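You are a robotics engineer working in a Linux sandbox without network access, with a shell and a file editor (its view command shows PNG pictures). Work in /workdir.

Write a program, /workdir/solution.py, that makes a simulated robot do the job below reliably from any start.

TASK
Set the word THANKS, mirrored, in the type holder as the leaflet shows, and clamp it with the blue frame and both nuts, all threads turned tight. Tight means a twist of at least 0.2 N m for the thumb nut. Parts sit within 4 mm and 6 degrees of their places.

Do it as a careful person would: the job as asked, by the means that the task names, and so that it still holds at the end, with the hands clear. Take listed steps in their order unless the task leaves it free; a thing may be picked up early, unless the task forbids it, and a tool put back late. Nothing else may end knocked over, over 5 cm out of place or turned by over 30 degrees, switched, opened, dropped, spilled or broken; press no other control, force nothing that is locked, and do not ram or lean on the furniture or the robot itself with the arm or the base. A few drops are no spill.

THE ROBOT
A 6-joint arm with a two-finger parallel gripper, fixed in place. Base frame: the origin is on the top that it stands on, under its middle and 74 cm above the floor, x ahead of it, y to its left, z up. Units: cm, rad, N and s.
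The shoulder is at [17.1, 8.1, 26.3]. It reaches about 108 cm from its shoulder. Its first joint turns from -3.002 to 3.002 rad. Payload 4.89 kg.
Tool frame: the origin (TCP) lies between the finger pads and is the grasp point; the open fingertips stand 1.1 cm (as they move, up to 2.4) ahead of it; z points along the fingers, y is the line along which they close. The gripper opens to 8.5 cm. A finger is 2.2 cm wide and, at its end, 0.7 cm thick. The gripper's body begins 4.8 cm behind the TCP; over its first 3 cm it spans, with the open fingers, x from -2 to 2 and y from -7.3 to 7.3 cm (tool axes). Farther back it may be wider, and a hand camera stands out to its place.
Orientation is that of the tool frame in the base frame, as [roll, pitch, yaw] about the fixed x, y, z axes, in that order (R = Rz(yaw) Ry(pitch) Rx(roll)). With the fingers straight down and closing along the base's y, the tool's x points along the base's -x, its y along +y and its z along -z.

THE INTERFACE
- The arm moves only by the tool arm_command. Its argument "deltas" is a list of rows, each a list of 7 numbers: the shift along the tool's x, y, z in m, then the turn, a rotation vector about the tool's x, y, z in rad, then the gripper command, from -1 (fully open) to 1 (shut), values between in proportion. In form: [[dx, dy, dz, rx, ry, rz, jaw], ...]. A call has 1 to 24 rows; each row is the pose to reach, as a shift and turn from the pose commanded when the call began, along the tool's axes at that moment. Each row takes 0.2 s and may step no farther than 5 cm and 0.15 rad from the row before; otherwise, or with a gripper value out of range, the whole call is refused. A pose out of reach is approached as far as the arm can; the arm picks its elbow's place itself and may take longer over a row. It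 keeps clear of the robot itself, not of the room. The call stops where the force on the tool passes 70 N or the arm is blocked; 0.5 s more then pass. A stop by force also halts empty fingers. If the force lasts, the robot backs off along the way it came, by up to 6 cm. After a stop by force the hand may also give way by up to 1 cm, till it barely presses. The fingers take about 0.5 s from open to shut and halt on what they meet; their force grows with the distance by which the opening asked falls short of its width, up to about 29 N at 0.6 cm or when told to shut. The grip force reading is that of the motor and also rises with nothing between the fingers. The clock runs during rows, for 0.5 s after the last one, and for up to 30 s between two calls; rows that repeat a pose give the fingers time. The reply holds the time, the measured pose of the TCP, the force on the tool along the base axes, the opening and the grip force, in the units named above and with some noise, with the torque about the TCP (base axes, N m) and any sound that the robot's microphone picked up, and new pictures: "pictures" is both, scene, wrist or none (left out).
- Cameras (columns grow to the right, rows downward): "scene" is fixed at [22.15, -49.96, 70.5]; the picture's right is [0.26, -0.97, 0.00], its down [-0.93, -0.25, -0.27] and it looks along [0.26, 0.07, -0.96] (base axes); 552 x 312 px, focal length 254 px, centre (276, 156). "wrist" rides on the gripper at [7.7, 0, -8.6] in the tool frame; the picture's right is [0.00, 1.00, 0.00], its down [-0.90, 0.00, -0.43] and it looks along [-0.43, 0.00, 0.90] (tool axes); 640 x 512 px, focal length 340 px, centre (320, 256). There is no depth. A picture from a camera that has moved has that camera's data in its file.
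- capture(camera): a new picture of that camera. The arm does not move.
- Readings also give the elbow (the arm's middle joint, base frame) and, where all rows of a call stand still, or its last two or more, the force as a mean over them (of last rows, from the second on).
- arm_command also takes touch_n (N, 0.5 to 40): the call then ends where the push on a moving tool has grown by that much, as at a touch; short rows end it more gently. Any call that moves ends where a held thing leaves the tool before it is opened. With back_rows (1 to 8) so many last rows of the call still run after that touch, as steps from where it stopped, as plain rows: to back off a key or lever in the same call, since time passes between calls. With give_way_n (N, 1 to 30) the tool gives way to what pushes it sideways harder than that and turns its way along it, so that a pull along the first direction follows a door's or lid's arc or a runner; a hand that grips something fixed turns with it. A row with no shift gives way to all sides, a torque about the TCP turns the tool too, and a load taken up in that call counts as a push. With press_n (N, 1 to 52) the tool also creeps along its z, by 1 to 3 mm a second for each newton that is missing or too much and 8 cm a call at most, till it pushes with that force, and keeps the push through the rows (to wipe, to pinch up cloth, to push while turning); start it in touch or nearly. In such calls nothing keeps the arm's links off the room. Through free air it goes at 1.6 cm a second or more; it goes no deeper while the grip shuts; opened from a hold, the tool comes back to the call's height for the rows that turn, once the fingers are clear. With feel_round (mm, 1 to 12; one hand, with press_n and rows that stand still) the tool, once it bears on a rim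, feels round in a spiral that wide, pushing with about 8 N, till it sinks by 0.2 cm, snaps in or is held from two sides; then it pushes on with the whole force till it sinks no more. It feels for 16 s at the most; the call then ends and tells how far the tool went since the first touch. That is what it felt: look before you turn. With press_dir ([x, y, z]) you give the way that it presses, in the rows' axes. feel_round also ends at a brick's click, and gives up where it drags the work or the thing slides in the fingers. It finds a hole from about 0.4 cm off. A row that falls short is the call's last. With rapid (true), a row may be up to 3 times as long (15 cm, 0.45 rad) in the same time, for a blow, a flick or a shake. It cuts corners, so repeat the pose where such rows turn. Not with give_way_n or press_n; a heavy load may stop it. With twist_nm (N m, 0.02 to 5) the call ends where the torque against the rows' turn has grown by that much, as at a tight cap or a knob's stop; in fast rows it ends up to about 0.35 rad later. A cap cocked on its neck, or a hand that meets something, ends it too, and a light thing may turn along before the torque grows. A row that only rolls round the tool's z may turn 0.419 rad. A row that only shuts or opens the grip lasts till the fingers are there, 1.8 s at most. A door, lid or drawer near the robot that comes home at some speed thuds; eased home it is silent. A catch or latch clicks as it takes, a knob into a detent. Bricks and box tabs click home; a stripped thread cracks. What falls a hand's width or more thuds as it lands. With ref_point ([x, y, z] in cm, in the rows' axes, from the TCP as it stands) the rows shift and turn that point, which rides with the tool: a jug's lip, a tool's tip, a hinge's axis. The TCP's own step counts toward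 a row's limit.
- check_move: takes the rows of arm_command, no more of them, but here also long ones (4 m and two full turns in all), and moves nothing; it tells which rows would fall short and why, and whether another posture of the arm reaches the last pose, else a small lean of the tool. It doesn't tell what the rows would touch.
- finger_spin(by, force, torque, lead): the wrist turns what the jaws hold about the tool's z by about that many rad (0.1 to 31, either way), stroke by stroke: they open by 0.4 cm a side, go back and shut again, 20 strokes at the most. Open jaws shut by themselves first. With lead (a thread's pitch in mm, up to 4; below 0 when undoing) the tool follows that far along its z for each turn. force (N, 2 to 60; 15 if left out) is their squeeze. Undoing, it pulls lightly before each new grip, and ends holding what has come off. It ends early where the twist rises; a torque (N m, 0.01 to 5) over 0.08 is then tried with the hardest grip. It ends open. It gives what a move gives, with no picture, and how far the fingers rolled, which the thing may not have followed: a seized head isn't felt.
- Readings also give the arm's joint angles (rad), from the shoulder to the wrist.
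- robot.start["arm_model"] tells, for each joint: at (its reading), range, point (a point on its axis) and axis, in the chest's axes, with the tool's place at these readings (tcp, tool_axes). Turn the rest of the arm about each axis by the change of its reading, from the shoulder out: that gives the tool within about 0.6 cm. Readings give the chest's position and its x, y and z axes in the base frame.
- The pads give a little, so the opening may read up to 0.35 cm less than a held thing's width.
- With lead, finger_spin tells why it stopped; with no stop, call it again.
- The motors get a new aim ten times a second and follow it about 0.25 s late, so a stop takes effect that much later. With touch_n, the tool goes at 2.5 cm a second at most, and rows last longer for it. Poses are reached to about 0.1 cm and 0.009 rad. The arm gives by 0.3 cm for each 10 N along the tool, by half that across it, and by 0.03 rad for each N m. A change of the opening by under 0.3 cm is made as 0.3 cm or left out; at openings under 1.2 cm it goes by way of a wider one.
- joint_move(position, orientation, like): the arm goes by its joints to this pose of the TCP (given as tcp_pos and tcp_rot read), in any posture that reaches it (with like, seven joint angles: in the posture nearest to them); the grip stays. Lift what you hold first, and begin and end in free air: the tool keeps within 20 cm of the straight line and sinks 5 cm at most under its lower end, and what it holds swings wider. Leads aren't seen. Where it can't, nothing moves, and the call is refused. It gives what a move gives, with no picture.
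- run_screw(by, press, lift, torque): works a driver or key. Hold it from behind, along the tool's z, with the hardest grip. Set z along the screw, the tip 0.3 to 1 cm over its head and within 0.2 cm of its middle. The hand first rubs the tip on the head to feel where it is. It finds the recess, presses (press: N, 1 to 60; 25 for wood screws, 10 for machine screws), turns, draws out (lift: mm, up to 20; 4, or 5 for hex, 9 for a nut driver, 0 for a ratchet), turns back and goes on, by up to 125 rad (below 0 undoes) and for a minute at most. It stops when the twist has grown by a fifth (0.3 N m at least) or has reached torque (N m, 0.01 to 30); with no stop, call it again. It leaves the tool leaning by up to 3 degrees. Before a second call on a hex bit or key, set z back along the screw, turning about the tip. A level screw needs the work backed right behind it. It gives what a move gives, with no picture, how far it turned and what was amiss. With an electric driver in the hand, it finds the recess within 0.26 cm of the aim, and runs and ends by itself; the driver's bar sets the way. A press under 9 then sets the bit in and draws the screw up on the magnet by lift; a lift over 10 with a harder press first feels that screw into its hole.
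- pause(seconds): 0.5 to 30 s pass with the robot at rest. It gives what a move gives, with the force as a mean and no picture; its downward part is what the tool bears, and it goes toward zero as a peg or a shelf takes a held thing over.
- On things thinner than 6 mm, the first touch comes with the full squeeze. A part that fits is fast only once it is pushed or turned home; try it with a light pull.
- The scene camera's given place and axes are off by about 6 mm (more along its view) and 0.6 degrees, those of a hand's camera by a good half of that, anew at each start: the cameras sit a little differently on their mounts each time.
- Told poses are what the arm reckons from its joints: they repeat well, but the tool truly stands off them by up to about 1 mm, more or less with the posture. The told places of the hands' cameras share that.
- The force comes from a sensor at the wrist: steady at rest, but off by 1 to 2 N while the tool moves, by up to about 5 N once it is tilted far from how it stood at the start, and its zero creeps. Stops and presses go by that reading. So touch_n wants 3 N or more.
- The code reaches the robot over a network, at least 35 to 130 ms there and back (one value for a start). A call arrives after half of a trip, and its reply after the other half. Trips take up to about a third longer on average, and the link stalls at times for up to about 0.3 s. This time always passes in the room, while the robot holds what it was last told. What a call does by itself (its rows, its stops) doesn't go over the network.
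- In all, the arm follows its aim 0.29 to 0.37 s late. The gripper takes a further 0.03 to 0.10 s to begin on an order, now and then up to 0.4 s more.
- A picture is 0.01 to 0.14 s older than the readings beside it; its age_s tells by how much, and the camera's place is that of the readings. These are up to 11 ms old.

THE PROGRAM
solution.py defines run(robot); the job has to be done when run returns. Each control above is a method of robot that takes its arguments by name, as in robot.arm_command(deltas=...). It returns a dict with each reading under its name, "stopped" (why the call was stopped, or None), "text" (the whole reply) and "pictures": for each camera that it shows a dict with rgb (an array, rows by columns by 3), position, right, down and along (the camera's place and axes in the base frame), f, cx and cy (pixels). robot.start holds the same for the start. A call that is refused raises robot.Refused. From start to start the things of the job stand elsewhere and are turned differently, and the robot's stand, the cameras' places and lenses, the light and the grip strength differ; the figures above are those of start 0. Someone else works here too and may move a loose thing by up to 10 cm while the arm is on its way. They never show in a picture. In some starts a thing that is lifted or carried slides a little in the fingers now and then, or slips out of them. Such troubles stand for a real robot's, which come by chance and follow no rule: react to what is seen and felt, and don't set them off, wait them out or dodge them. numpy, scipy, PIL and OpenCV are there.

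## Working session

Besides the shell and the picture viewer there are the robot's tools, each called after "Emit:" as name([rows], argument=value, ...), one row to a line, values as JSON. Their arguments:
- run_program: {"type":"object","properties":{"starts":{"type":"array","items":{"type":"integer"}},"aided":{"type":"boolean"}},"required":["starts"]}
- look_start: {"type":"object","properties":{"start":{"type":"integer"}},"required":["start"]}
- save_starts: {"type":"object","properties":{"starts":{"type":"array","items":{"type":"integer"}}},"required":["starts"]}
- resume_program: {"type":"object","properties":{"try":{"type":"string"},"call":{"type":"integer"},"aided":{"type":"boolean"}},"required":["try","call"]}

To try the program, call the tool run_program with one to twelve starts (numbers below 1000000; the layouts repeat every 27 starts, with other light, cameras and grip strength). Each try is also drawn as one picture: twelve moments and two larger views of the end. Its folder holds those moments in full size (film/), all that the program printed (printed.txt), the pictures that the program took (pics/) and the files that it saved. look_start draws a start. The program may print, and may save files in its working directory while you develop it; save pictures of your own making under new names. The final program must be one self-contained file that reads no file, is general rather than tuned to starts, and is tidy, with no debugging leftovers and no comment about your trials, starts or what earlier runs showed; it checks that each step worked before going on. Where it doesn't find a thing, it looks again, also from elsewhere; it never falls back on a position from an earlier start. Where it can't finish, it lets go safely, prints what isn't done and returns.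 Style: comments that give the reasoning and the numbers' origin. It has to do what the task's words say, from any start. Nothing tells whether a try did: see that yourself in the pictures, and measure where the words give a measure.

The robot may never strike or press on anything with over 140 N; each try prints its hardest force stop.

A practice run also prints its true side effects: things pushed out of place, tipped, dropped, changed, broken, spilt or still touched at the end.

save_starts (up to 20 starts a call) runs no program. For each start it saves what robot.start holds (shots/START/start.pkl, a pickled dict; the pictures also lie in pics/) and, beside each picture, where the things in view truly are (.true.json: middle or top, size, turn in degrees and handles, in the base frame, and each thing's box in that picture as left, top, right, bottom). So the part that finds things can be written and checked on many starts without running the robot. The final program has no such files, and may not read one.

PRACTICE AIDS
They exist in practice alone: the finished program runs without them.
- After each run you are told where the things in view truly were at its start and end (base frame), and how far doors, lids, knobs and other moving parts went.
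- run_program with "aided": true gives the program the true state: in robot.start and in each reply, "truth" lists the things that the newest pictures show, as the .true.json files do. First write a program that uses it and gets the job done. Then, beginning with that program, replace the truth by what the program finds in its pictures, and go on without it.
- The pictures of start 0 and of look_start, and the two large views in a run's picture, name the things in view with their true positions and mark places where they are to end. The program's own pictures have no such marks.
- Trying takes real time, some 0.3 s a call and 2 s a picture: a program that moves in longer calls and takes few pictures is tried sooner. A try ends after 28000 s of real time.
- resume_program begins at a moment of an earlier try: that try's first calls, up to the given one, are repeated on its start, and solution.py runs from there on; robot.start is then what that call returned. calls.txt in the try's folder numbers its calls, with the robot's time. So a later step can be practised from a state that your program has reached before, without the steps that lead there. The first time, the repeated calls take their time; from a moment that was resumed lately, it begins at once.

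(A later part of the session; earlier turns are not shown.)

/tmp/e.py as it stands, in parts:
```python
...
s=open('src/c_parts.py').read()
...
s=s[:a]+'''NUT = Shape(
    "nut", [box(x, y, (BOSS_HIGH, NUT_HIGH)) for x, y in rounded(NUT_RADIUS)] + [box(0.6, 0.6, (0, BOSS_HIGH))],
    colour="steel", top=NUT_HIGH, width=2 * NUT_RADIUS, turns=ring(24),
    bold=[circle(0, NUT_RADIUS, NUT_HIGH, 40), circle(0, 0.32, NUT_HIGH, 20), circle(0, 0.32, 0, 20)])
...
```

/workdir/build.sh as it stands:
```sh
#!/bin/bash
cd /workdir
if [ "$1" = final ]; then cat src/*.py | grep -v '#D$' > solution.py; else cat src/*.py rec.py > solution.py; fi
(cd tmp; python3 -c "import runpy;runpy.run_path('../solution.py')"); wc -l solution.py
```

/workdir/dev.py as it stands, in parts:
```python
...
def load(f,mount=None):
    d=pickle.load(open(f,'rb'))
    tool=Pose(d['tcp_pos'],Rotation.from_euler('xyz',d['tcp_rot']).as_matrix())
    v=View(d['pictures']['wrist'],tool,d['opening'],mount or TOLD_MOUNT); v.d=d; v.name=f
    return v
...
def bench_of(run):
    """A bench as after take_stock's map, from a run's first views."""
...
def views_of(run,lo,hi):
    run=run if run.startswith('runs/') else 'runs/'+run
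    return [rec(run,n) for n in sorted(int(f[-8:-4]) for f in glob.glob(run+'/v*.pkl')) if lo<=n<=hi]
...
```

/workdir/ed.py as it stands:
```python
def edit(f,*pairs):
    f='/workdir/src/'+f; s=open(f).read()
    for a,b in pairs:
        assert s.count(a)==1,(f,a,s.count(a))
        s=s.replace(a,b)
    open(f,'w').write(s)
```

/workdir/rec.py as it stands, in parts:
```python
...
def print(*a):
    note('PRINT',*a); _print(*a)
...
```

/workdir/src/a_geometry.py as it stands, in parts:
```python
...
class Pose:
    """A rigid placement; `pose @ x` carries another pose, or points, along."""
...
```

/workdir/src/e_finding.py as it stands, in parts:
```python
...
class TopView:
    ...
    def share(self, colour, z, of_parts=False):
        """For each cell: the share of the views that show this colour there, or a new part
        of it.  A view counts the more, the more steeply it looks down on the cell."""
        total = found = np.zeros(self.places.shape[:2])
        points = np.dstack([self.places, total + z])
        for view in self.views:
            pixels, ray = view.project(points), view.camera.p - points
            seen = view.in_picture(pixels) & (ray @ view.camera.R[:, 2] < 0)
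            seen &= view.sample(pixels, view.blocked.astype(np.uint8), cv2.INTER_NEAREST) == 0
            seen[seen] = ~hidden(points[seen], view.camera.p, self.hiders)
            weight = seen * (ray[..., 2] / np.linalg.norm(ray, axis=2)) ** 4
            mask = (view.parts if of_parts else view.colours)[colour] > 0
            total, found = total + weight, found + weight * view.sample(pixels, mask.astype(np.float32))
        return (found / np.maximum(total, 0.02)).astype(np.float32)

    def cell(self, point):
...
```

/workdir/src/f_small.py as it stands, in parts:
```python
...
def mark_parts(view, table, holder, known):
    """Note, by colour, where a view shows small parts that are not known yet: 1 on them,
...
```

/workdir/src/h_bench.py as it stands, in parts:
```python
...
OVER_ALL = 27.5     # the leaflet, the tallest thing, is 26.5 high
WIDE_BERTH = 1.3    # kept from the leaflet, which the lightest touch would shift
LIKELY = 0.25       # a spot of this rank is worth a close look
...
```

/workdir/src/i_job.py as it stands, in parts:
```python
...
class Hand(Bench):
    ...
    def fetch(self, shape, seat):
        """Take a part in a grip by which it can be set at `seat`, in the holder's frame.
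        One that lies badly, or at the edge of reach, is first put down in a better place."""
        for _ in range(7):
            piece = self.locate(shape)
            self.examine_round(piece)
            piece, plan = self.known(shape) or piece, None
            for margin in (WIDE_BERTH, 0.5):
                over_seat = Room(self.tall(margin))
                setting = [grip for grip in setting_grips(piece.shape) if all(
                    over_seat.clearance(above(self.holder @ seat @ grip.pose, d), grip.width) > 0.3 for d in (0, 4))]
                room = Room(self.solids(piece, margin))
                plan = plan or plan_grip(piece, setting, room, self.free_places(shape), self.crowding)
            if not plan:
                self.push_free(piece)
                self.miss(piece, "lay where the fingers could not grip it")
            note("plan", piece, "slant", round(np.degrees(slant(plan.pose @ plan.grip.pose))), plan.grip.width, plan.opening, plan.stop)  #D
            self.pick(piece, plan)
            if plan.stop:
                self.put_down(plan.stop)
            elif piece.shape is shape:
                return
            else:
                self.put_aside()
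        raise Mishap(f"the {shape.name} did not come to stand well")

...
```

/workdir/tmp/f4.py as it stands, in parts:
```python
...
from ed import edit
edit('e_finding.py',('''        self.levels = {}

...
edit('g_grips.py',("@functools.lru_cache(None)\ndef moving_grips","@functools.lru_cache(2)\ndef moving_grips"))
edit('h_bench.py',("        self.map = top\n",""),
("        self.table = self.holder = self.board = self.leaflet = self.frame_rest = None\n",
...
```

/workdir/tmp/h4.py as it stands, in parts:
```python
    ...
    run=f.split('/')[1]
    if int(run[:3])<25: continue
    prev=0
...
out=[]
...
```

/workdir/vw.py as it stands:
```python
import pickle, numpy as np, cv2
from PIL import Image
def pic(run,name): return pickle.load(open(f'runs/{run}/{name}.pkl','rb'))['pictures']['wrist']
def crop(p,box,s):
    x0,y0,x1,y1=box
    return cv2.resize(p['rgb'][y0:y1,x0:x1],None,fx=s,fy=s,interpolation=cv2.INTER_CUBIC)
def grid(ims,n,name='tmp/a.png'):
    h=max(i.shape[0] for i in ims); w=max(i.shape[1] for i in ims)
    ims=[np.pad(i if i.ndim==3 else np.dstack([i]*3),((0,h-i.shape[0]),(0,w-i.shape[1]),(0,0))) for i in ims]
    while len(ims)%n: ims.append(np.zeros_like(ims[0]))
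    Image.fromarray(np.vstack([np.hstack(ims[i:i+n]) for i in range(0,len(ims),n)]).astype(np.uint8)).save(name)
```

```bash
cd /workdir && python3 - <<'EOF'
from ed import edit
edit('h_bench.py',('WIDE_BERTH = 1.3    #','WIDE_BERTH = 1.0    #'))
edit('i_job.py',('for margin in (WIDE_BERTH, 0.5):','for margin in (WIDE_BERTH, 0.5, 0.15):'))
edit('e_finding.py',('''        return (found / np.maximum(total, 0.02)).astype(np.float32)
''','''        # One glancing view is enough to tell the table, but not a small part.
        return (found / np.maximum(total, 0.4 if of_parts else 0.02)).astype(np.float32)
'''))
EOF
cat > tmp/h15.py <<'EOF'
import sys,re; sys.path.insert(0,'/workdir')
from dev import *
k,n=int(sys.argv[1]),int(sys.argv[2])
runs=['025_start%d'%s for s in range(100,112)]+['030_start%d'%s for s in range(112,124)]+['031_start%d'%s for s in range(124,136)]
for run in runs[k::n]:
    b=bench_of(run)
    o=[]
    for c,cnt in(('brass',8),('steel',3)):
        S=[s for s in b.spots if s.colour==c]
        o.append('%s true>=%.2f next %s'%(c,S[cnt-1].rank,[(round(float(s.rank),2),*s.point[:2].round().astype(int).tolist()) for s in S[cnt:] if s.rank>0.25]))
    print(run[4:],*o,flush=True)
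EOF
(python3 tmp/h15.py 0 2 > tmp/o0.txt & python3 tmp/h15.py 1 2 > tmp/o1.txt; wait); sort -n tmp/o0.txt tmp/o1.txt
```

```text
start100 brass true>=0.36 next [(0.26, 24, -64)] steel true>=0.73 next [(0.35, 27, -11), (0.34, 6, -53)]
start101 brass true>=0.33 next [] steel true>=0.80 next [(0.37, 32, -15)]
start102 brass true>=0.36 next [] steel true>=0.62 next [(0.29, 27, -5)]
start103 brass true>=0.46 next [] steel true>=0.95 next [(0.33, 32, -1)]
start104 brass true>=0.32 next [] steel true>=0.52 next [(0.32, 8, -60)]
start105 brass true>=0.43 next [(0.32, 50, -64)] steel true>=0.88 next [(0.32, 32, 0), (0.29, 15, -39), (0.27, 44, -26), (0.26, 29, -25), (0.26, 45, -70)]
start106 brass true>=0.43 next [] steel true>=0.86 next [(0.32, -10, -25), (0.31, 32, -5), (0.29, 11, -46)]
start107 brass true>=0.41 next [] steel true>=0.80 next [(0.31, 12, -23), (0.3, 27, 0)]
start108 brass true>=0.42 next [(0.25, 27, -46)] steel true>=0.82 next [(0.32, 9, -44), (0.25, 27, -6)]
start109 brass true>=0.37 next [(0.27, 18, -61)] steel true>=0.81 next [(0.31, 27, -11), (0.28, 46, -41)]
start110 brass true>=0.37 next [(0.26, 36, -65)] steel true>=0.79 next [(0.34, 10, -43), (0.33, 27, -15)]
start111 brass true>=0.23 next [] steel true>=0.73 next [(0.29, 22, -6)]
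start112 brass true>=0.44 next [] steel true>=0.95 next [(0.35, 27, -6), (0.28, 30, -48)]
start113 brass true>=0.38 next [(0.26, 20, -59)] steel true>=0.89 next [(0.36, 27, -10), (0.35, 6, -36), (0.32, 28, -52)]
start114 brass true>=0.28 next [] steel true>=0.78 next [(0.36, 27, -6), (0.28, 7, -32), (0.27, 7, -35)]
start115 brass true>=0.33 next [] steel true>=0.83 next [(0.27, 32, -5), (0.27, -9, -30), (0.26, 45, -40)]
start116 brass true>=0.44 next [(0.28, 31, -56)] steel true>=0.74 next [(0.3, 10, -55), (0.3, 10, -53)]
start117 brass true>=0.35 next [] steel true>=0.72 next [(0.37, 27, -6), (0.32, 6, -32)]
start118 brass true>=0.45 next [(0.43, 22, -52)] steel true>=0.99 next [(0.41, -10, -25), (0.36, 26, -36), (0.29, 10, -34)]
start119 brass true>=0.37 next [] steel true>=0.75 next [(0.34, 27, -6), (0.27, 24, -50)]
start120 brass true>=0.40 next [] steel true>=0.94 next [(0.39, 27, -6)]
start121 brass true>=0.30 next [] steel true>=0.86 next [(0.44, 32, 9)]
start122 brass true>=0.42 next [(0.32, 30, -42), (0.32, 30, -44)] steel true>=0.92 next [(0.38, 32, -6), (0.31, 23, -52), (0.27, 51, -66), (0.26, 52, -71)]
start123 brass true>=0.58 next [] steel true>=0.88 next [(0.33, 22, -6), (0.26, 20, -38)]
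start124 brass true>=0.39 next [(0.28, 27, -46)] steel true>=0.72 next [(0.34, 27, -6)]
start125 brass true>=0.23 next [] steel true>=0.77 next [(0.36, 12, -48), (0.35, 2, -32), (0.35, 22, -6), (0.27, 43, -80)]
start126 brass true>=0.43 next [] steel true>=0.58 next [(0.36, 27, -6), (0.25, 25, -46)]
start127 brass true>=0.36 next [] steel true>=0.77 next [(0.34, 27, -10), (0.31, 6, -53)]
start128 brass true>=0.51 next [(0.35, 49, -60)] steel true>=0.80 next [(0.36, 32, -15), (0.27, 30, -56)]
start129 brass true>=0.39 next [(0.35, 44, -62)] steel true>=0.79 next [(0.33, 27, -6), (0.29, -7, -41), (0.29, 22, -32), (0.27, 29, -30), (0.27, 48, -74)]
start130 brass true>=0.46 next [(0.44, 43, -66)] steel true>=0.91 next [(0.36, 30, -41), (0.33, 32, -1)]
start131 brass true>=0.39 next [(0.34, 46, -56)] steel true>=0.68 next [(0.28, 27, -15)]
start132 brass true>=0.38 next [] steel true>=0.87 next [(0.38, 32, -1), (0.29, 15, -38)]
start133 brass true>=0.46 next [(0.38, 34, -43)] steel true>=0.85 next [(0.3, -9, -32), (0.29, -10, -25), (0.28, 32, -6)]
start134 brass true>=0.44 next [] steel true>=0.88 next [(0.37, 27, -1), (0.3, 17, -22), (0.25, 37, -76)]
start135 brass true>=0.44 next [] steel true>=0.86 next [(0.26, 27, -6)]
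```

```bash
cd /workdir && ./build.sh && grep -B6 -A6 "could not be gripped" runs/031_start132/notes.txt | cut -c1-160; grep -A22 "STEP laying" runs/031_start128/notes.txt | cut -c1-160
```

```text
2079 solution.py
299 examined steel 1.09 nut@(37.3,-17.2,-0.00 y-42 t0) m0.91
305 examined steel 1.05 nut@(41.8,-10.5,-0.00 y-102 t0) m0.92
311 examined steel 0.87 spacer@(21.8,-73.6,-0.00 y3 t0) m0.76
311 plan spacer@(21.8,-73.6,-0.00 y3 t0) m0.76 slant 0 2.2 3.9000000000000004 None
314 hover spacer 0.77 0.77 [-0.02 -0.01 -0.00 -0.00 0.00 -0.02]
321 gripped False 0.0 2.2
323 PRINT Trying again: the spacer could not be gripped.
336 examined steel 0.79 spacer@(18.5,-65.0,-0.00 y6 t0) m0.76
336 plan spacer@(18.5,-65.0,-0.00 y6 t0) m0.76 slant 0 2.2 3.9000000000000004 None
339 hover spacer 0.75 0.75 [0.03 -0.02 -0.00 0.00 0.00 0.47]
346 gripped False 2.18 2.2
349 spacer [-1.06 -0.72]
352 holder 0.85 [-0.02 -0.01 0.00]
350 STEP laying the frame on 595.6
350 plan frame@(40.6,-40.3,1.20 y159 t0) m1.00 slant 0 4.0 5.7 None
353 hover frame 0.87 0.85 [-0.03 0.03 -0.00 0.00 -0.00 0.07]
360 gripped False 4.0 4.0
362 STOPPED stopped in row 9: the held thing left the tool; the commanded pose is now the measured one [31.75, -59.48, 7.11] 0.0
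364 PRINT Trying again: the frame slipped out of the fingers.
372 examined blue 0.08 frame@(36.3,-56.0,-0.00 y101 t0) m0.86
382 examined steel 0.27 nut@(30.5,-56.0,1.05 y-79 t91) m0.47
382 plan frame@(36.3,-56.0,-0.00 y101 t0) m0.86 slant 0 0.86 2.56 (40.6,-40.3,1.20 y159 t0)
385 hover frame 0.94 0.9 [-0.04 0.00 -0.00 -0.00 -0.00 0.04]
392 gripped False 0.0 0.86
394 PRINT Trying again: the frame could not be gripped.
402 examined blue 0.08 frame@(36.3,-56.0,-0.00 y101 t0) m0.86
402 plan frame@(36.3,-56.0,-0.00 y101 t0) m0.86 slant 0 0.86 2.56 (40.6,-40.3,1.20 y159 t0)
405 hover frame 0.94 0.91 [-0.02 0.01 -0.00 -0.00 -0.00 0.05]
412 gripped False 0.83 0.86
415 STOPPED stopped in row 7: the held thing left the tool; the commanded pose is now the measured one [41.26, -38.84, 5.83] 0.0
417 PRINT Trying again: the frame slipped out of the fingers.
425 examined blue 0.08 frame@(40.2,-41.7,1.20 y160 t0) m0.86
425 plan frame@(40.2,-41.7,1.20 y160 t0) m0.86 slant 0 4.0 5.7 None
428 hover frame 0.87 0.84 [-0.06 -0.00 -0.00 -0.00 -0.00 0.02]
435 gripped False 4.0 4.0
439 held frame 0.84 [-0.02 -0.00 -0.05 -0.90 -0.35 0.09]
```

Emit:
run_program(starts=[125,136,137,138,139,140,141,142,143,144,145,146])

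```text
start 125: the program ran to its end; ended at 1595 s after 671 calls; force stops 0; side effects: none; picture: runs/032_start125/film.png
truly, at the start (base frame, cm): type holder middle [18.0, -53.2, 1.6], turned -87.0 degrees; brass letter s middle [12.9, -75.8, 1.3], turned -46.0 degrees; brass letter k middle [30.2, -44.4, 1.3], turned -94.0 degrees; brass letter n middle [41.9, -88.4, 1.3], turned 85.0 degrees; brass letter a middle [18.3, -89.5, 2.1], turned -78.0 degrees; brass letter h middle [43.1, -78.8, 1.3], turned 33.0 degrees; brass letter t middle [34.1, -67.1, 1.3], turned 151.0 degrees; steel spacer middle [2.6, -86.3, 1.1], turned -43.0 degrees; clamp frame middle [29.8, -31.0, 1.5], turned 164.0 degrees; thumb nut middle [19.3, -19.3, 0.7], turned 0.0 degrees; thumb nut middle [30.5, -51.0, 0.7], turned -94.0 degrees; frame rest middle [29.8, -31.0, 0.6], turned 164.0 degrees
truly, at the end (base frame, cm): type holder middle [18.0, -53.2, 1.6], turned -87.0 degrees; brass letter s middle [12.5, -47.7, 2.1], turned -87.0 degrees; brass letter k middle [12.5, -49.5, 2.1], turned -87.0 degrees; brass letter n middle [12.6, -51.5, 2.1], turned -87.0 degrees; brass letter a middle [12.7, -53.6, 2.1], turned -87.0 degrees; brass letter h middle [12.8, -55.7, 2.1], turned 93.0 degrees; brass letter t middle [12.9, -57.6, 2.1], turned -88.0 degrees; steel spacer middle [2.6, -86.3, 1.1], turned -43.0 degrees; clamp frame middle [29.8, -31.0, 1.5], turned 164.0 degrees; thumb nut middle [30.5, -51.0, 0.7], turned -94.0 degrees; leaflet middle [-5.6, -46.0, 13.3], turned 100.0 degrees; brass letter l middle [19.1, -80.5, 2.1], turned 90.0 degrees; type board middle [25.5, -80.5, 0.6], turned 90.0 degrees; frame rest middle [29.8, -31.0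, 0.6], turned 164.0 degrees; brass letter e middle [31.9, -80.5, 2.1], turned 90.0 degrees
Trying again: the N could not be gripped.
Stopped, because the spacer was not found.  Not done: setting the spacer, laying the frame on, screwing on the nut by the S, screwing on the nut by the spacer, tightening the nuts.

start 136: the program ran to its end; ended at 1296 s after 609 calls; force stops 0; side effects: none; picture: runs/032_start136/film.png
truly, at the start (base frame, cm): type holder middle [22.5, -60.9, 1.6], turned 87.0 degrees; brass letter s middle [29.5, -78.5, 2.1], turned -156.0 degrees; brass letter k middle [43.6, -67.2, 1.3], turned 129.0 degrees; brass letter n middle [46.3, -87.8, 1.3], turned 63.0 degrees; brass letter a middle [35.8, -49.6, 1.3], turned -24.0 degrees; brass letter h middle [14.8, -84.0, 1.3], turned -14.0 degrees; brass letter t middle [40.8, -60.1, 1.3], turned -59.0 degrees; steel spacer middle [34.8, -97.6, 1.1], turned 33.0 degrees; clamp frame middle [35.9, -38.4, 1.5], turned -180.0 degrees; thumb nut middle [17.6, -43.3, 0.7], turned 120.0 degrees; thumb nut middle [47.6, -29.7, 0.7], turned -107.0 degrees; leaflet middle [-2.4, -53.9, 13.3], turned 101.0 degrees; brass letter l middle [24.1, -85.5, 2.1], turned 90.0 degrees; type board middle [30.5, -85.5, 0.6], turned 90.0 degrees
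truly, at the end (base frame, cm): type holder middle [22.5, -60.8, 1.6], turned 88.0 degrees; brass letter s middle [27.5, -66.7, 2.0], turned -92.0 degrees; brass letter k middle [27.6, -64.9, 2.0], turned 88.0 degrees; brass letter n middle [27.6, -62.9, 2.0], turned 88.0 degrees; brass letter a middle [27.7, -60.8, 2.0], turned 88.0 degrees; brass letter h middle [27.8, -58.7, 2.0], turned -92.0 degrees; brass letter t middle [27.9, -56.8, 2.0], turned 88.0 degrees; steel spacer middle [28.0, -55.3, 1.8], turned 88.0 degrees; clamp frame middle [27.8, -61.0, 1.7], turned -92.0 degrees; thumb nut middle [27.3, -71.5, 2.6], turned 79.0 degrees; thumb nut middle [28.1, -50.7, 2.6], turned 45.0 degrees; frame rest middle [35.9, -38.4, 0.6], turned -180.0 degrees; brass letter e middle [36.9, -85.5, 2.1], turned 90.0 degrees; type board middle [30.5, -85.5, 0.6], turned 90.0 degrees; brass letter l middle [24.1, -85.5, 2.1], turned 90.0 degrees; leaflet middle [-2.4, -53.9, 13.3], turned 101.0 degrees
Trying again: the N slipped out of the fingers.
Trying again: the T slipped out of the fingers.
THANKS is set and clamped, and both nuts are tight.

start 137: the program ran to its end; ended at 1316 s after 572 calls; force stops 0; side effects: none; picture: runs/032_start137/film.png
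truly, at the start (base frame, cm): type holder middle [29.3, -63.8, 1.6], turned -101.0 degrees; brass letter s middle [46.0, -70.8, 1.3], turned 51.0 degrees; brass letter k middle [17.6, -92.1, 1.3], turned 93.0 degrees; brass letter n middle [45.8, -84.8, 1.3], turned -149.0 degrees; brass letter a middle [12.5, -84.3, 1.3], turned 21.0 degrees; brass letter h middle [32.1, -92.6, 2.1], turned -28.0 degrees; brass letter t middle [6.4, -82.4, 1.3], turned 0.0 degrees; steel spacer middle [38.5, -85.5, 1.9], turned 152.0 degrees; clamp frame middle [35.9, -44.7, 1.5], turned 179.0 degrees; thumb nut middle [32.1, -37.6, 0.7], turned -61.0 degrees; thumb nut middle [35.5, -26.2, 0.7], turned -113.0 degrees; leaflet middle [-0.2, -58.0, 13.3], turned 91.0 degrees
truly, at the end (base frame, cm): type holder middle [29.3, -63.7, 1.6], turned -101.0 degrees; brass letter s middle [25.3, -57.2, 2.0], turned -101.0 degrees; brass letter k middle [24.9, -58.9, 2.0], turned -102.0 degrees; brass letter n middle [24.6, -60.9, 2.0], turned -102.0 degrees; brass letter a middle [24.1, -62.9, 2.0], turned -101.0 degrees; brass letter h middle [23.7, -65.0, 2.0], turned 79.0 degrees; brass letter t middle [23.3, -66.9, 2.0], turned -101.0 degrees; steel spacer middle [23.0, -68.3, 1.8], turned -101.0 degrees; clamp frame middle [24.1, -62.8, 1.7], turned 78.0 degrees; thumb nut middle [26.2, -52.5, 2.6], turned 154.0 degrees; thumb nut middle [22.1, -72.9, 2.6], turned -172.0 degrees; frame rest middle [35.9, -44.7, 0.6], turned 179.0 degrees; leaflet middle [-0.2, -58.0, 13.3], turned 91.0 degrees; brass letter l middle [27.3, -91.2, 2.1], turned 94.0 degrees; type board middle [33.7, -90.8, 0.6], turned 94.0 degrees; brass letter e middle [40.0, -90.3, 2.1], turned 94.0 degrees
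Trying again: the N is no longer where it was seen.
THANKS is set and clamped, and both nuts are tight.

start 138: the program ran to its end; ended at 1619 s after 744 calls; force stops 0; side effects: none; picture: runs/032_start138/film.png
truly, at the start (base frame, cm): type holder middle [22.5, -54.2, 1.6], turned -61.0 degrees; brass letter s middle [41.5, -70.1, 1.3], turned 143.0 degrees; brass letter k middle [42.4, -79.6, 1.3], turned -77.0 degrees; brass letter n middle [42.8, -85.9, 1.3], turned -85.0 degrees; brass letter a middle [39.5, -65.4, 1.3], turned -67.0 degrees; brass letter h middle [11.1, -89.2, 1.3], turned -73.0 degrees; brass letter t middle [11.1, -84.5, 1.3], turned 91.0 degrees; steel spacer middle [26.2, -93.3, 1.1], turned -5.0 degrees; clamp frame middle [28.5, -31.6, 1.5], turned -162.0 degrees; thumb nut middle [25.1, -11.8, 0.7], turned 28.0 degrees; leaflet middle [-3.4, -65.4, 13.3], turned 93.0 degrees; brass letter l middle [19.1, -80.5, 2.1], turned 90.0 degrees
truly, at the end (base frame, cm): type holder middle [22.7, -54.1, 1.6], turned -61.0 degrees; brass letter s middle [15.3, -51.6, 2.0], turned -61.0 degrees; brass letter k middle [16.2, -53.2, 2.0], turned -61.0 degrees; brass letter n middle [17.2, -55.0, 2.0], turned 119.0 degrees; brass letter a middle [18.2, -56.8, 2.0], turned -61.0 degrees; brass letter h middle [19.2, -58.6, 2.0], turned 119.0 degrees; brass letter t middle [20.1, -60.3, 2.0], turned -61.0 degrees; steel spacer middle [20.9, -61.7, 1.8], turned -62.0 degrees; clamp frame middle [18.1, -56.7, 1.7], turned 119.0 degrees; thumb nut middle [23.2, -65.7, 2.6], turned 54.0 degrees; thumb nut middle [13.1, -47.5, 2.6], turned -146.0 degrees; leaflet middle [-3.4, -65.4, 13.3], turned 93.0 degrees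; frame rest middle [28.5, -31.6, 0.6], turned -162.0 degrees; brass letter l middle [19.1, -80.5, 2.1], turned 90.0 degrees; type board middle [25.5, -80.5, 0.6], turned 90.0 degrees; brass letter e middle [31.9, -80.5, 2.1], turned 90.0 degrees
Trying again: the S slipped out of the fingers.
Trying again: the letter slipped out of the fingers.
Trying again: the S slipped out of the fingers.
Trying again: the A is no longer where it was seen.
Trying again: the nut could not be gripped.
THANKS is set and clamped, and both nuts are tight.

start 139: the program ran to its end; ended at 1275 s after 579 calls; force stops 0; side effects: none; picture: runs/032_start139/film.png
truly, at the start (base frame, cm): type holder middle [35.8, -55.3, 1.6], turned 174.0 degrees; brass letter s middle [47.6, -84.8, 1.3], turned 16.0 degrees; brass letter k middle [5.2, -80.9, 1.3], turned 72.0 degrees; brass letter n middle [10.6, -56.1, 1.3], turned -86.0 degrees; brass letter a middle [18.6, -47.6, 1.3], turned 161.0 degrees; brass letter h middle [14.8, -72.6, 1.3], turned 19.0 degrees; brass letter t middle [31.3, -79.1, 2.1], turned 52.0 degrees; steel spacer middle [18.5, -93.0, 1.1], turned 114.0 degrees; clamp frame middle [24.0, -34.5, 1.5], turned -170.0 degrees; thumb nut middle [43.5, -25.5, 0.7], turned -1.0 degrees; thumb nut middle [40.5, -37.1, 0.7], turned 4.0 degrees; frame rest middle [24.0, -34.5, 0.6], turned -170.0 degrees; nesting box lid middle [26.5, -1.0, 0.7], turned 92.0 degrees
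truly, at the end (base frame, cm): type holder middle [35.8, -55.1, 1.6], turned 174.0 degrees; brass letter s middle [42.0, -50.4, 2.0], turned 174.0 degrees; brass letter k middle [40.2, -50.2, 2.0], turned 174.0 degrees; brass letter n middle [38.2, -50.0, 2.0], turned -6.0 degrees; brass letter a middle [36.1, -49.9, 2.0], turned 174.0 degrees; brass letter h middle [34.1, -49.7, 2.0], turned -6.0 degrees; brass letter t middle [32.1, -49.5, 2.0], turned 174.0 degrees; steel spacer middle [30.6, -49.3, 1.8], turned 174.0 degrees; clamp frame middle [36.3, -49.8, 1.7], turned -6.0 degrees; thumb nut middle [25.9, -48.9, 2.6], turned -99.0 degrees; thumb nut middle [46.6, -50.9, 2.6], turned -37.0 degrees; frame rest middle [24.0, -34.5, 0.6], turned -170.0 degrees; brass letter e middle [37.5, -77.6, 2.1], turned 89.0 degrees; type board middle [31.1, -77.6, 0.6], turned 89.0 degrees; brass letter l middle [24.7, -77.5, 2.1], turned 89.0 degrees
THANKS is set and clamped, and both nuts are tight.

start 140: the program ran to its end; ended at 1309 s after 589 calls; force stops 0; side effects: none; picture: runs/032_start140/film.png
truly, at the start (base frame, cm): type holder middle [24.5, -58.2, 1.6], turned 93.0 degrees; brass letter s middle [21.6, -93.6, 2.1], turned -1.0 degrees; brass letter k middle [28.8, -96.0, 1.0], turned -76.0 degrees; brass letter n middle [16.4, -89.4, 2.1], turned 125.0 degrees; brass letter a middle [40.3, -66.0, 1.3], turned -124.0 degrees; brass letter h middle [40.2, -84.5, 1.3], turned 127.0 degrees; brass letter t middle [37.8, -50.3, 1.3], turned -178.0 degrees; steel spacer middle [43.8, -72.9, 1.1], turned -36.0 degrees; clamp frame middle [27.4, -34.0, 1.5], turned 159.0 degrees; thumb nut middle [48.0, -26.7, 0.7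], turned 20.0 degrees; thumb nut middle [36.0, -24.5, 0.7], turned 159.0 degrees; leaflet middle [-4.1, -48.6, 13.3], turned 92.0 degrees; brass letter l middle [17.1, -84.9, 2.1], turned 94.0 degrees
truly, at the end (base frame, cm): type holder middle [24.4, -58.1, 1.6], turned 93.0 degrees; brass letter s middle [29.9, -63.5, 2.0], turned 93.0 degrees; brass letter k middle [29.8, -61.7, 2.0], turned 93.0 degrees; brass letter n middle [29.8, -59.7, 2.0], turned 93.0 degrees; brass letter a middle [29.6, -57.6, 2.0], turned 93.0 degrees; brass letter h middle [29.5, -55.6, 2.0], turned 93.0 degrees; brass letter t middle [29.4, -53.6, 2.0], turned 93.0 degrees; steel spacer middle [29.4, -52.1, 1.8], turned 93.0 degrees; clamp frame middle [29.7, -57.8, 1.7], turned 93.0 degrees; thumb nut middle [30.2, -68.2, 2.6], turned -100.0 degrees; thumb nut middle [29.1, -47.5, 2.6], turned -86.0 degrees; frame rest middle [27.4, -34.0, 0.6], turned 159.0 degrees; leaflet middle [-4.1, -48.6, 13.3], turned 92.0 degrees; brass letter e middle [29.9, -84.0, 2.1], turned 94.0 degrees; type board middle [23.5, -84.5, 0.6], turned 94.0 degrees; brass letter l middle [17.1, -84.9, 2.1], turned 94.0 degrees
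Trying again: the spacer has shifted in the fingers.
Trying again: the spacer slipped out of the fingers.
THANKS is set and clamped, and both nuts are tight.

start 141: the program ran to its end; ended at 1113 s after 499 calls; force stops 0; side effects: none; picture: runs/032_start141/film.png
truly, at the start (base frame, cm): type holder middle [23.2, -54.5, 1.6], turned 105.0 degrees; brass letter s middle [47.7, -69.3, 1.3], turned 98.0 degrees; brass letter k middle [26.6, -84.4, 2.1], turned -21.0 degrees; brass letter n middle [44.5, -80.5, 1.3], turned -170.0 degrees; brass letter a middle [10.2, -83.6, 1.3], turned -48.0 degrees; brass letter h middle [14.1, -77.9, 1.3], turned -94.0 degrees; brass letter t middle [18.1, -85.8, 1.3], turned 125.0 degrees; steel spacer middle [39.8, -61.9, 1.1], turned -91.0 degrees; clamp frame middle [21.2, -34.6, 1.5], turned -179.0 degrees; thumb nut middle [37.8, -32.9, 0.7], turned 89.0 degrees; thumb nut middle [30.5, -19.5, 0.7], turned -85.0 degrees; leaflet middle [-4.2, -46.3, 13.3], turned 87.0 degrees; frame rest middle [21.2, -34.6, 0.6], turned -179.0 degrees
truly, at the end (base frame, cm): type holder middle [23.2, -54.5, 1.6], turned 106.0 degrees; brass letter s middle [29.8, -58.5, 2.0], turned 106.0 degrees; brass letter k middle [29.4, -56.8, 2.0], turned 106.0 degrees; brass letter n middle [28.8, -54.8, 2.0], turned -74.0 degrees; brass letter a middle [28.2, -52.8, 2.0], turned 106.0 degrees; brass letter h middle [27.7, -50.8, 2.0], turned -74.0 degrees; brass letter t middle [27.2, -49.0, 2.0], turned 106.0 degrees; steel spacer middle [26.7, -47.5, 1.8], turned -75.0 degrees; clamp frame middle [28.3, -53.0, 1.7], turned -74.0 degrees; thumb nut middle [25.5, -43.1, 2.6], turned -144.0 degrees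; thumb nut middle [31.1, -63.1, 2.6], turned -69.0 degrees; frame rest middle [21.2, -34.6, 0.6], turned -179.0 degrees; leaflet middle [-4.2, -46.3, 13.3], turned 87.0 degrees; brass letter e middle [36.9, -80.5, 2.1], turned 90.0 degrees; brass letter l middle [24.1, -80.5, 2.1], turned 90.0 degrees; type board middle [30.5, -80.5, 0.6], turned 90.0 degrees
Trying again: the nut slipped out of the fingers.
THANKS is set and clamped, and both nuts are tight.

start 142: the program ran to its end; ended at 1169 s after 518 calls; force stops 0; side effects: none; picture: runs/032_start142/film.png
truly, at the start (base frame, cm): type holder middle [38.1, -51.6, 1.6], turned -1.0 degrees; brass letter s middle [28.9, -74.8, 2.1], turned 11.0 degrees; brass letter k middle [47.0, -63.3, 1.3], turned 115.0 degrees; brass letter n middle [51.9, -88.6, 1.3], turned 115.0 degrees; brass letter a middle [35.2, -81.5, 2.1], turned -91.0 degrees; brass letter h middle [21.7, -45.9, 1.3], turned 68.0 degrees; brass letter t middle [16.4, -64.1, 1.3], turned -148.0 degrees; steel spacer middle [37.3, -65.3, 1.1], turned -57.0 degrees; clamp frame middle [36.9, -33.2, 1.5], turned 156.0 degrees; thumb nut middle [46.2, -23.1, 0.7], turned 72.0 degrees; thumb nut middle [16.5, -30.5, 0.7], turned -26.0 degrees; frame rest middle [36.9, -33.2, 0.6], turned 156.0 degrees
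truly, at the end (base frame, cm): type holder middle [38.1, -51.3, 1.6], turned -1.0 degrees; brass letter s middle [32.3, -56.4, 2.0], turned 179.0 degrees; brass letter k middle [34.1, -56.4, 2.0], turned -1.0 degrees; brass letter n middle [36.1, -56.5, 2.0], turned -2.0 degrees; brass letter a middle [38.2, -56.5, 2.0], turned -2.0 degrees; brass letter h middle [40.3, -56.6, 2.0], turned -2.0 degrees; brass letter t middle [42.2, -56.6, 2.0], turned -2.0 degrees; steel spacer middle [43.7, -56.7, 1.8], turned 178.0 degrees; clamp frame middle [38.0, -56.6, 1.7], turned -2.0 degrees; thumb nut middle [27.6, -56.2, 2.6], turned 39.0 degrees; thumb nut middle [48.4, -56.8, 2.6], turned 109.0 degrees; frame rest middle [36.9, -33.2, 0.6], turned 156.0 degrees; brass letter e middle [41.9, -80.5, 2.1], turned 90.0 degrees; type board middle [35.5, -80.5, 0.6], turned 90.0 degrees; brass letter l middle [29.1, -80.5, 2.1], turned 90.0 degrees; leaflet middle [2.3, -53.3, 13.3], turned 90.0 degrees
THANKS is set and clamped, and both nuts are tight.

start 143: the program ran to its end; ended at 1194 s after 540 calls; force stops 0; side effects: none; picture: runs/032_start143/film.png
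truly, at the start (base frame, cm): type holder middle [31.0, -62.8, 1.6], turned 2.0 degrees; brass letter s middle [30.5, -74.4, 1.3], turned -65.0 degrees; brass letter k middle [30.3, -82.5, 2.1], turned 64.0 degrees; brass letter n middle [28.0, -93.4, 2.1], turned -155.0 degrees; brass letter a middle [50.7, -48.7, 1.3], turned 61.0 degrees; brass letter h middle [52.8, -77.8, 1.3], turned 47.0 degrees; brass letter t middle [38.1, -50.4, 1.3], turned 176.0 degrees; steel spacer middle [24.9, -81.4, 1.9], turned -173.0 degrees; clamp frame middle [35.3, -35.5, 1.5], turned 171.0 degrees; thumb nut middle [36.4, -22.2, 0.7], turned -13.0 degrees; thumb nut middle [18.5, -24.6, 0.7], turned 74.0 degrees; nesting box lid middle [31.5, -6.0, 0.7], turned 92.0 degrees; nesting box lid middle [39.0, 8.5, 0.7], turned 94.0 degrees; frame rest middle [35.3, -35.5, 0.6], turned 171.0 degrees
truly, at the end (base frame, cm): type holder middle [31.0, -62.5, 1.6], turned 2.0 degrees; brass letter s middle [25.5, -68.0, 2.0], turned -178.0 degrees; brass letter k middle [27.2, -67.9, 2.0], turned 2.0 degrees; brass letter n middle [29.3, -67.8, 2.0], turned 2.0 degrees; brass letter a middle [31.4, -67.8, 2.0], turned 2.0 degrees; brass letter h middle [33.4, -67.7, 2.0], turned -178.0 degrees; brass letter t middle [35.4, -67.6, 2.0], turned 2.0 degrees; steel spacer middle [37.0, -67.5, 1.8], turned -178.0 degrees; clamp frame middle [31.2, -67.8, 1.7], turned 2.0 degrees; thumb nut middle [20.8, -68.1, 2.6], turned -88.0 degrees; thumb nut middle [41.6, -67.3, 2.6], turned -137.0 degrees; brass letter e middle [38.3, -87.7, 2.1], turned 86.0 degrees; type board middle [32.0, -87.2, 0.6], turned 86.0 degrees; brass letter l middle [25.6, -86.8, 2.1], turned 86.0 degrees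; frame rest middle [35.3, -35.5, 0.6], turned 171.0 degrees; leaflet middle [-0.4, -67.8, 13.3], turned 91.0 degrees
THANKS is set and clamped, and both nuts are tight.

start 144: the program ran to its end; ended at 1256 s after 589 calls; force stops 0; side effects: none; picture: runs/032_start144/film.png
truly, at the start (base frame, cm): type holder middle [22.9, -53.2, 1.6], turned 101.0 degrees; brass letter s middle [28.2, -91.5, 1.6], turned -18.0 degrees; brass letter k middle [37.3, -62.0, 1.3], turned -142.0 degrees; brass letter n middle [41.6, -93.5, 1.3], turned -78.0 degrees; brass letter a middle [46.6, -80.9, 1.3], turned 164.0 degrees; brass letter h middle [37.1, -91.7, 1.3], turned -172.0 degrees; brass letter t middle [45.9, -59.4, 1.3], turned -85.0 degrees; steel spacer middle [15.1, -76.3, 1.1], turned -68.0 degrees; clamp frame middle [31.5, -30.5, 1.5], turned -156.0 degrees; thumb nut middle [40.5, -50.3, 0.7], turned -39.0 degrees; thumb nut middle [47.1, -53.1, 0.7], turned -176.0 degrees; frame rest middle [31.5, -30.5, 0.6], turned -156.0 degrees; nesting box lid middle [26.5, -1.0, 0.7], turned 92.0 degrees; nesting box lid middle [34.0, 13.5, 0.7], turned 94.0 degrees; nesting box middle [26.0, 15.5, 1.2], turned 95.0 degrees
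truly, at the end (base frame, cm): type holder middle [23.0, -53.1, 1.6], turned 101.0 degrees; brass letter s middle [29.3, -57.7, 2.0], turned 101.0 degrees; brass letter k middle [28.9, -55.9, 2.0], turned 101.0 degrees; brass letter n middle [28.6, -53.9, 2.0], turned -79.0 degrees; brass letter a middle [28.1, -51.9, 2.0], turned 101.0 degrees; brass letter h middle [27.7, -49.9, 2.0], turned 101.0 degrees; brass letter t middle [27.3, -48.0, 2.0], turned 101.0 degrees; steel spacer middle [27.1, -46.4, 1.8], turned -78.0 degrees; clamp frame middle [28.2, -52.0, 1.7], turned -79.0 degrees; thumb nut middle [26.1, -41.9, 2.6], turned -63.0 degrees; thumb nut middle [30.2, -62.3, 2.6], turned -84.0 degrees; frame rest middle [31.5, -30.5, 0.6], turned -156.0 degrees; leaflet middle [-2.8, -46.8, 13.3], turned 99.0 degrees; brass letter l middle [24.1, -80.5, 2.1], turned 90.0 degrees; type board middle [30.5, -80.5, 0.6], turned 90.0 degrees; brass letter e middle [36.9, -80.5, 2.1], turned 90.0 degrees
THANKS is set and clamped, and both nuts are tight.

start 145: the program ran to its end; ended at 1220 s after 554 calls; force stops 0; side effects: none; picture: runs/032_start145/film.png
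truly, at the start (base frame, cm): type holder middle [26.0, -52.1, 1.6], turned 89.0 degrees; brass letter s middle [26.1, -68.5, 1.3], turned 130.0 degrees; brass letter k middle [50.1, -49.4, 1.3], turned 63.0 degrees; brass letter n middle [20.6, -88.5, 1.3], turned 90.0 degrees; brass letter t middle [42.0, -67.6, 1.3], turned 60.0 degrees; clamp frame middle [33.7, -29.2, 1.5], turned -155.0 degrees; thumb nut middle [40.5, -41.2, 0.7], turned 25.0 degrees; thumb nut middle [41.0, -18.7, 0.7], turned -135.0 degrees; frame rest middle [33.7, -29.2, 0.6], turned -155.0 degrees; nesting box lid middle [31.5, -1.0, 0.7], turned 92.0 degrees
truly, at the end (base frame, cm): type holder middle [25.9, -52.0, 1.6], turned 90.0 degrees; brass letter s middle [31.1, -57.8, 2.0], turned 90.0 degrees; brass letter k middle [31.2, -56.0, 2.0], turned 90.0 degrees; brass letter n middle [31.2, -54.0, 2.0], turned -90.0 degrees; brass letter a middle [31.2, -51.9, 2.0], turned 90.0 degrees; brass letter h middle [31.2, -49.8, 2.0], turned -90.0 degrees; brass letter t middle [31.2, -47.8, 2.0], turned 90.0 degrees; steel spacer middle [31.2, -46.3, 1.8], turned -91.0 degrees; clamp frame middle [31.2, -52.0, 1.7], turned -90.0 degrees; thumb nut middle [31.1, -62.5, 2.6], turned 21.0 degrees; thumb nut middle [31.2, -41.7, 2.6], turned 45.0 degrees; frame rest middle [33.7, -29.2, 0.6], turned -155.0 degrees; leaflet middle [2.7, -50.2, 13.3], turned 100.0 degrees; brass letter l middle [29.1, -80.5, 2.1], turned 90.0 degrees; type board middle [35.5, -80.5, 0.6], turned 90.0 degrees
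THANKS is set and clamped, and both nuts are tight.

start 146: the program ran to its end; ended at 1175 s after 513 calls; force stops 0; side effects: none; picture: runs/032_start146/film.png
truly, at the start (base frame, cm): type holder middle [20.1, -56.0, 1.6], turned 93.0 degrees; brass letter s middle [32.1, -91.0, 1.7], turned 176.0 degrees; brass letter k middle [15.6, -82.8, 1.3], turned -155.0 degrees; brass letter n middle [47.4, -80.9, 1.3], turned -87.0 degrees; brass letter a middle [33.9, -43.3, 1.3], turned 57.0 degrees; brass letter h middle [9.9, -89.4, 1.3], turned 168.0 degrees; brass letter t middle [35.5, -60.0, 1.3], turned -43.0 degrees; steel spacer middle [32.0, -74.8, 1.9], turned -117.0 degrees; clamp frame middle [23.5, -34.3, 1.5], turned 177.0 degrees; thumb nut middle [41.5, -34.1, 0.7], turned -92.0 degrees; thumb nut middle [31.1, -20.6, 0.7], turned 17.0 degrees; leaflet middle [-1.0, -56.4, 13.3], turned 88.0 degrees
truly, at the end (base frame, cm): type holder middle [20.2, -55.9, 1.6], turned 94.0 degrees; brass letter s middle [25.8, -61.3, 2.0], turned -87.0 degrees; brass letter k middle [25.6, -59.5, 2.0], turned 93.0 degrees; brass letter n middle [25.6, -57.5, 2.0], turned -86.0 degrees; brass letter a middle [25.4, -55.4, 2.0], turned 93.0 degrees; brass letter h middle [25.3, -53.4, 2.0], turned 93.0 degrees; brass letter t middle [25.2, -51.4, 2.0], turned 93.0 degrees; steel spacer middle [25.1, -49.8, 1.8], turned -87.0 degrees; clamp frame middle [25.5, -55.6, 1.7], turned 93.0 degrees; thumb nut middle [26.0, -66.0, 2.6], turned -16.0 degrees; thumb nut middle [24.8, -45.2, 2.6], turned -170.0 degrees; frame rest middle [23.5, -34.3, 0.6], turned 177.0 degrees; leaflet middle [-1.0, -56.4, 13.3], turned 88.0 degrees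; brass letter l middle [24.1, -80.5, 2.1], turned 90.0 degrees; brass letter e middle [36.9, -80.5, 2.1], turned 90.0 degrees; type board middle [30.5, -80.5, 0.6], turned 90.0 degrees
THANKS is set and clamped, and both nuts are tight.
```

```bash
cd /workdir && grep -A60 "STEP setting the spacer" runs/032_start125/notes.txt | cut -c1-140; grep -h " twist " runs/032_*/notes.txt | cut -d' ' -f3- | tr '\n' ';'
```

```text
342 STEP setting the spacer 623.4
349 examined steel 1.03 nut@(30.4,-51.0,-0.00 y-53 t0) m0.84
360 examined steel 0.99 nut@(19.2,-19.3,-0.00 y4 t0) m0.85
368 examined steel 0.73 nut@(2.1,-85.7,1.36 y136 t83) m0.70
381 examined steel 0.38 nut@(1.8,-28.7,1.77 y-50 t97) m0.44
393 examined steel 0.32 nut@(23.8,-5.8,1.62 y175 t104) m0.30
404 examined steel 0.3 nut@(12.1,-58.7,1.49 y-94 t134) m0.45
415 examined steel 0.28 nut@(20.3,-30.0,1.30 y140 t180) m0.48
428 examined steel 0.27 nut@(20.1,-27.3,1.30 y105 t180) m0.63
443 find leaflet 0.97 0.52 (4.2,-46.2,0.00 y100 t0)
443 find board 0.95 0.93 (25.5,-80.5,-0.00 y0 t0)
443 find holder 0.85 0.6 (12.7,-53.5,0.00 y-88 t0)
453 examined steel 0.45 nut@(13.0,-58.8,2.15 y-87 t110) m0.55
464 examined steel 0.35 nut@(0.7,-30.7,1.69 y10 t135) m0.43
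476 examined steel 0.34 nut@(22.6,-6.3,-0.00 y-72 t0) m0.30
488 examined steel 0.18 nut@(20.2,-28.9,1.30 y-92 t180) m0.65
501 examined steel 0.17 nut@(20.9,-27.6,1.30 y64 t180) m0.58
512 examined steel 0.15 nut@(39.5,-32.0,-0.00 y-96 t0) m0.44
524 examined steel 0.12 nut@(38.4,-35.4,1.30 y45 t180) m0.56
531 examined steel 0.11 nut@(27.2,-88.6,1.61 y90 t80) m0.19
548 examined steel 0.09 nut@(21.6,14.5,1.44 y-175 t99) m0.37
554 examined steel 0.09 nut@(29.5,6.9,1.15 y131 t88) m0.36
561 examined steel 0.09 nut@(22.5,3.8,1.30 y57 t180) m0.35
576 find leaflet 0.97 0.82 (3.9,-44.3,0.00 y100 t0)
576 find board 0.96 0.89 (25.4,-80.5,-0.00 y-0 t0)
576 find holder 0.83 0.62 (12.8,-53.4,0.00 y-88 t0)
587 examined steel 0.42 nut@(13.1,-58.6,1.19 y92 t66) m0.51
600 examined steel 0.34 nut@(22.6,-6.3,1.30 y39 t180) m0.33
614 examined steel 0.34 nut@(3.0,-31.9,1.98 y10 t86) m0.49
620 examined steel 0.17 nut@(39.8,-33.9,1.65 y-124 t156) m0.40
626 examined steel 0.16 spacer@(41.0,-32.2,1.43 y-18 t73) m0.48
632 examined steel 0.13 nut@(35.1,-76.3,2.31 y-0 t107) m0.21
641 examined steel 0.12 nut@(20.3,-26.9,0.64 y-58 t17) m0.49
648 examined steel 0.1 spacer@(31.6,7.5,1.47 y69 t96) m0.48
662 examined steel 0.1 spacer@(19.4,14.9,0.43 y5 t43) m0.50
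668 examined steel 0.09 nut@(22.3,4.5,1.69 y-91 t102) m0.28
668 PRINT Stopped, because the spacer was not found.  Not done: setting the spacer, laying the frame on, screwing on the nut by the S, screw
the twist at the wrist rose to the torque asked for [27.28, -71.49, 4.75] 3.83;[27.28 -71.49 4.75] ngers rolled: 3.56; strokes: 4; stopped: the twist at the wrist rose to the torque asked for;the twist at the wrist rose to the torque asked for [28.07, -50.67, 4.79] 3.83;[28.07 -50.67 4.79] gers rolled: 0.297; strokes: 2; stopped: the twist at the wrist rose to the torque asked for;[0.24 0.38] 36.6;[0.08 0.10 0.16 0.23 0.23 0.32 0.00] 36.6;the twist at the wrist rose to the torque asked for [26.24, -52.48, 4.76] 3.83;[26.24 -52.48 4.76] gers rolled: 6.615; strokes: 5; stopped: the twist at the wrist rose to the torque asked for;the twist at the wrist rose to the torque asked for [22.11, -72.92, 4.7] 3.83;[22.11 -72.92 4.70] gers rolled: 3.159; strokes: 4; stopped: the twist at the wrist rose to the torque asked for;[0.20 0.24 0.25 0.33] 28.5;[0.11 0.16 0.21 0.27 0.23 0.32 0.00] 28.4;the twist at the wrist rose to the torque asked for [13.03, -47.56, 4.67] 3.8;[13.03 -47.56 4.67] gers rolled: 6.667; strokes: 5; stopped: the twist at the wrist rose to the torque asked for;the twist at the wrist rose to the torque asked for [23.16, -65.71, 4.73] 3.87;[23.16 -65.71 4.73] gers rolled: 3.176; strokes: 4; stopped: the twist at the wrist rose to the torque asked for;[0.23 0.51] 41.4;[0.18 0.24 0.28] 41.4;the twist at the wrist rose to the torque asked for [46.61, -50.92, 4.66] 3.84;[46.61 -50.92 4.66] gers rolled: 2.199; strokes: 3; stopped: the twist at the wrist rose to the torque asked for;the twist at the wrist rose to the torque asked for [25.94, -48.91, 4.49] 3.84;[25.94 -48.91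 4.49] ers rolled: 14.434; strokes: 7; stopped: the twist at the wrist rose to the torque asked for;[0.24 0.10 0.16 0.23 0.13 0.07 0.00] 21.7;[0.13 0.18 0.17 0.20 0.26 0.20 0.00] 21.8;the twist at the wrist rose to the torque asked for [30.16, -68.34, 4.74] 3.83;[30.16 -68.34 4.74] ngers rolled: 4.59; strokes: 4; stopped: the twist at the wrist rose to the torque asked for;[0.10 0.37] 28.5;[0.05 0.04 0.05 0.07 0.12 0.15 0.00] 29.2;the twist at the wrist rose to the torque asked for [29.12, -47.47, 4.87] 3.89;[29.12 -47.47 4.87] ingers rolled: 0.0; strokes: 2; stopped: the twist at the wrist rose to the torque asked for;[0.16 0.23 0.27 0.35] 28.9;the twist at the wrist rose to the torque asked for [31.14, -63.15, 4.68] 3.85;[31.14 -63.15 4.68] gers rolled: 3.159; strokes: 4; stopped: the twist at the wrist rose to the torque asked for;the twist at the wrist rose to the torque asked for [25.53, -43.07, 4.64] 3.85;[25.53 -43.07 4.64] gers rolled: 0.454; strokes: 2; stopped: the twist at the wrist rose to the torque asked for;[0.19 0.35] 28.4;[0.13 0.07 0.21 0.25 0.30] 29.2;the twist at the wrist rose to the torque asked for [27.56, -56.33, 4.71] 3.84;[27.56 -56.33 4.71] gers rolled: 5.288; strokes: 4; stopped: the twist at the wrist rose to the torque asked for;the twist at the wrist rose to the torque asked for [48.44, -56.78, 4.91] 3.84;[48.44 -56.78 4.91] gers rolled: 3.159; strokes: 4; stopped: the twist at the wrist rose to the torque asked for;[0.11 0.26 0.16 0.22 0.32] 25.2;[0.18 0.24 0.27 0.33] 25.1;the twist at the wrist rose to the torque asked for [20.69, -68.28, 4.82] 3.92;[20.69 -68.28 4.82] gers rolled: 4.887; strokes: 4; stopped: the twist at the wrist rose to the torque asked for;the twist at the wrist rose to the torque asked for [41.59, -67.41, 4.68] 3.84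;[41.59 -67.41 4.68] gers rolled: 2.269; strokes: 3; stopped: the twist at the wrist rose to the torque asked for;[0.17 0.28 0.13 0.20 0.28 0.07 0.00] 22.7;[0.18 0.20 0.18 0.22 0.14 0.07 0.00] 22.7;the twist at the wrist rose to the torque asked for [41.53, -67.4, 4.73] 3.84;[41.53 -67.40 4.73] gers rolled: 0.017; strokes: 2; stopped: the twist at the wrist rose to the torque asked for;[0.02 0.07 0.20 0.25 0.10 0.08 0.00] 23.2;the twist at the wrist rose to the torque asked for [30.11, -62.39, 4.94] 3.87;[30.11 -62.39 4.94] gers rolled: 3.159; strokes: 4; stopped: the twist at the wrist rose to the torque asked for;the twist at the wrist rose to the torque asked for [26.01, -41.91, 4.77] 3.84;[26.01 -41.91 4.77] gers rolled: 1.833; strokes: 3; stopped: the twist at the wrist rose to the torque asked for;[0.03 0.25 0.22 0.34] 32.7;[0.19 0.26 0.31] 32.5;the twist at the wrist rose to the torque asked for [31.04, -62.59, 4.91] 3.84;[31.04 -62.59 4.91] gers rolled: 3.526; strokes: 4; stopped: the twist at the wrist rose to the torque asked for;[0.11 0.34] 31.8;[0.03 0.06 0.07 0.02 0.10 0.03 0.00] 31.7;the twist at the wrist rose to the torque asked for [31.09, -41.71, 4.87] 3.84;[31.09 -41.71 4.87] ingers rolled: 0.0; strokes: 2; stopped: the twist at the wrist rose to the torque asked for;[0.11 0.21 0.24 0.20 0.35] 31.7;the twist at the wrist rose to the torque asked for [26.1, -66.05, 5.05] 3.81;[26.10 -66.05 5.05] gers rolled: 3.543; strokes: 4; stopped: the twist at the wrist rose to the torque asked for;the twist at the wrist rose to the torque asked for [24.75, -45.23, 4.71] 3.81;[24.75 -45.23 4.71] gers rolled: 0.454; strokes: 2; stopped: the twist at the wrist rose to the torque asked for;[0.18 0.40] 42.8;[0.06 0.11 0.14 0.26 0.14 0.31 0.00] 43.3;
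```

```bash
cd /workdir && sed -i 's/if (m\[1\]==.spacer. and 0.45<me<0.74) or (0.55<me<0.73)/if 0.5<me<0.8/' tmp/h4.py && sed -i 's/if int(run\[:3\])<25: continue/if int(run[:3])<24 or run[:3] in ("026","028","029"): continue/' tmp/h4.py && python3 tmp/h4.py && cat > tmp/h5.py <<'EOF'
import sys,re; sys.path.insert(0,'/workdir')
from dev import *
U=lambda S:[(Pose(p,R),s) for p,R,s in S]
cases=pickle.load(open('tmp/steelcases.pk','rb'))
k,n=int(sys.argv[1]),int(sys.argv[2]); out=[]
for c in cases[k::n]:
    V=views_of(c['run'],c['lo']+1,c['hi'])[-5:]
    known=collections.defaultdict(list,{k:U(v) for k,v in c['known'].items()})
    for v in V: mark_parts(v,c['table'],Pose(*c['holder']),known)
    hid=U(c['hid'])
    r=dict(c); r['H']=[]
    for m in (examine_nut,examine_spacer):
        pc=m(V,c['p'],c['levels'],hid)
        r['H'].append((pc.name,pc.pose.p,pc.pose.R,pc.merit))
    out.append(r)
pickle.dump(out,open(f'tmp/sc{k}.pk','wb'))
EOF
time (python3 tmp/h5.py 0 2 & python3 tmp/h5.py 1 2; wait)
```

```text
139
139
real	6m40.753s
user	13m6.531s
sys	0m1.354s
```

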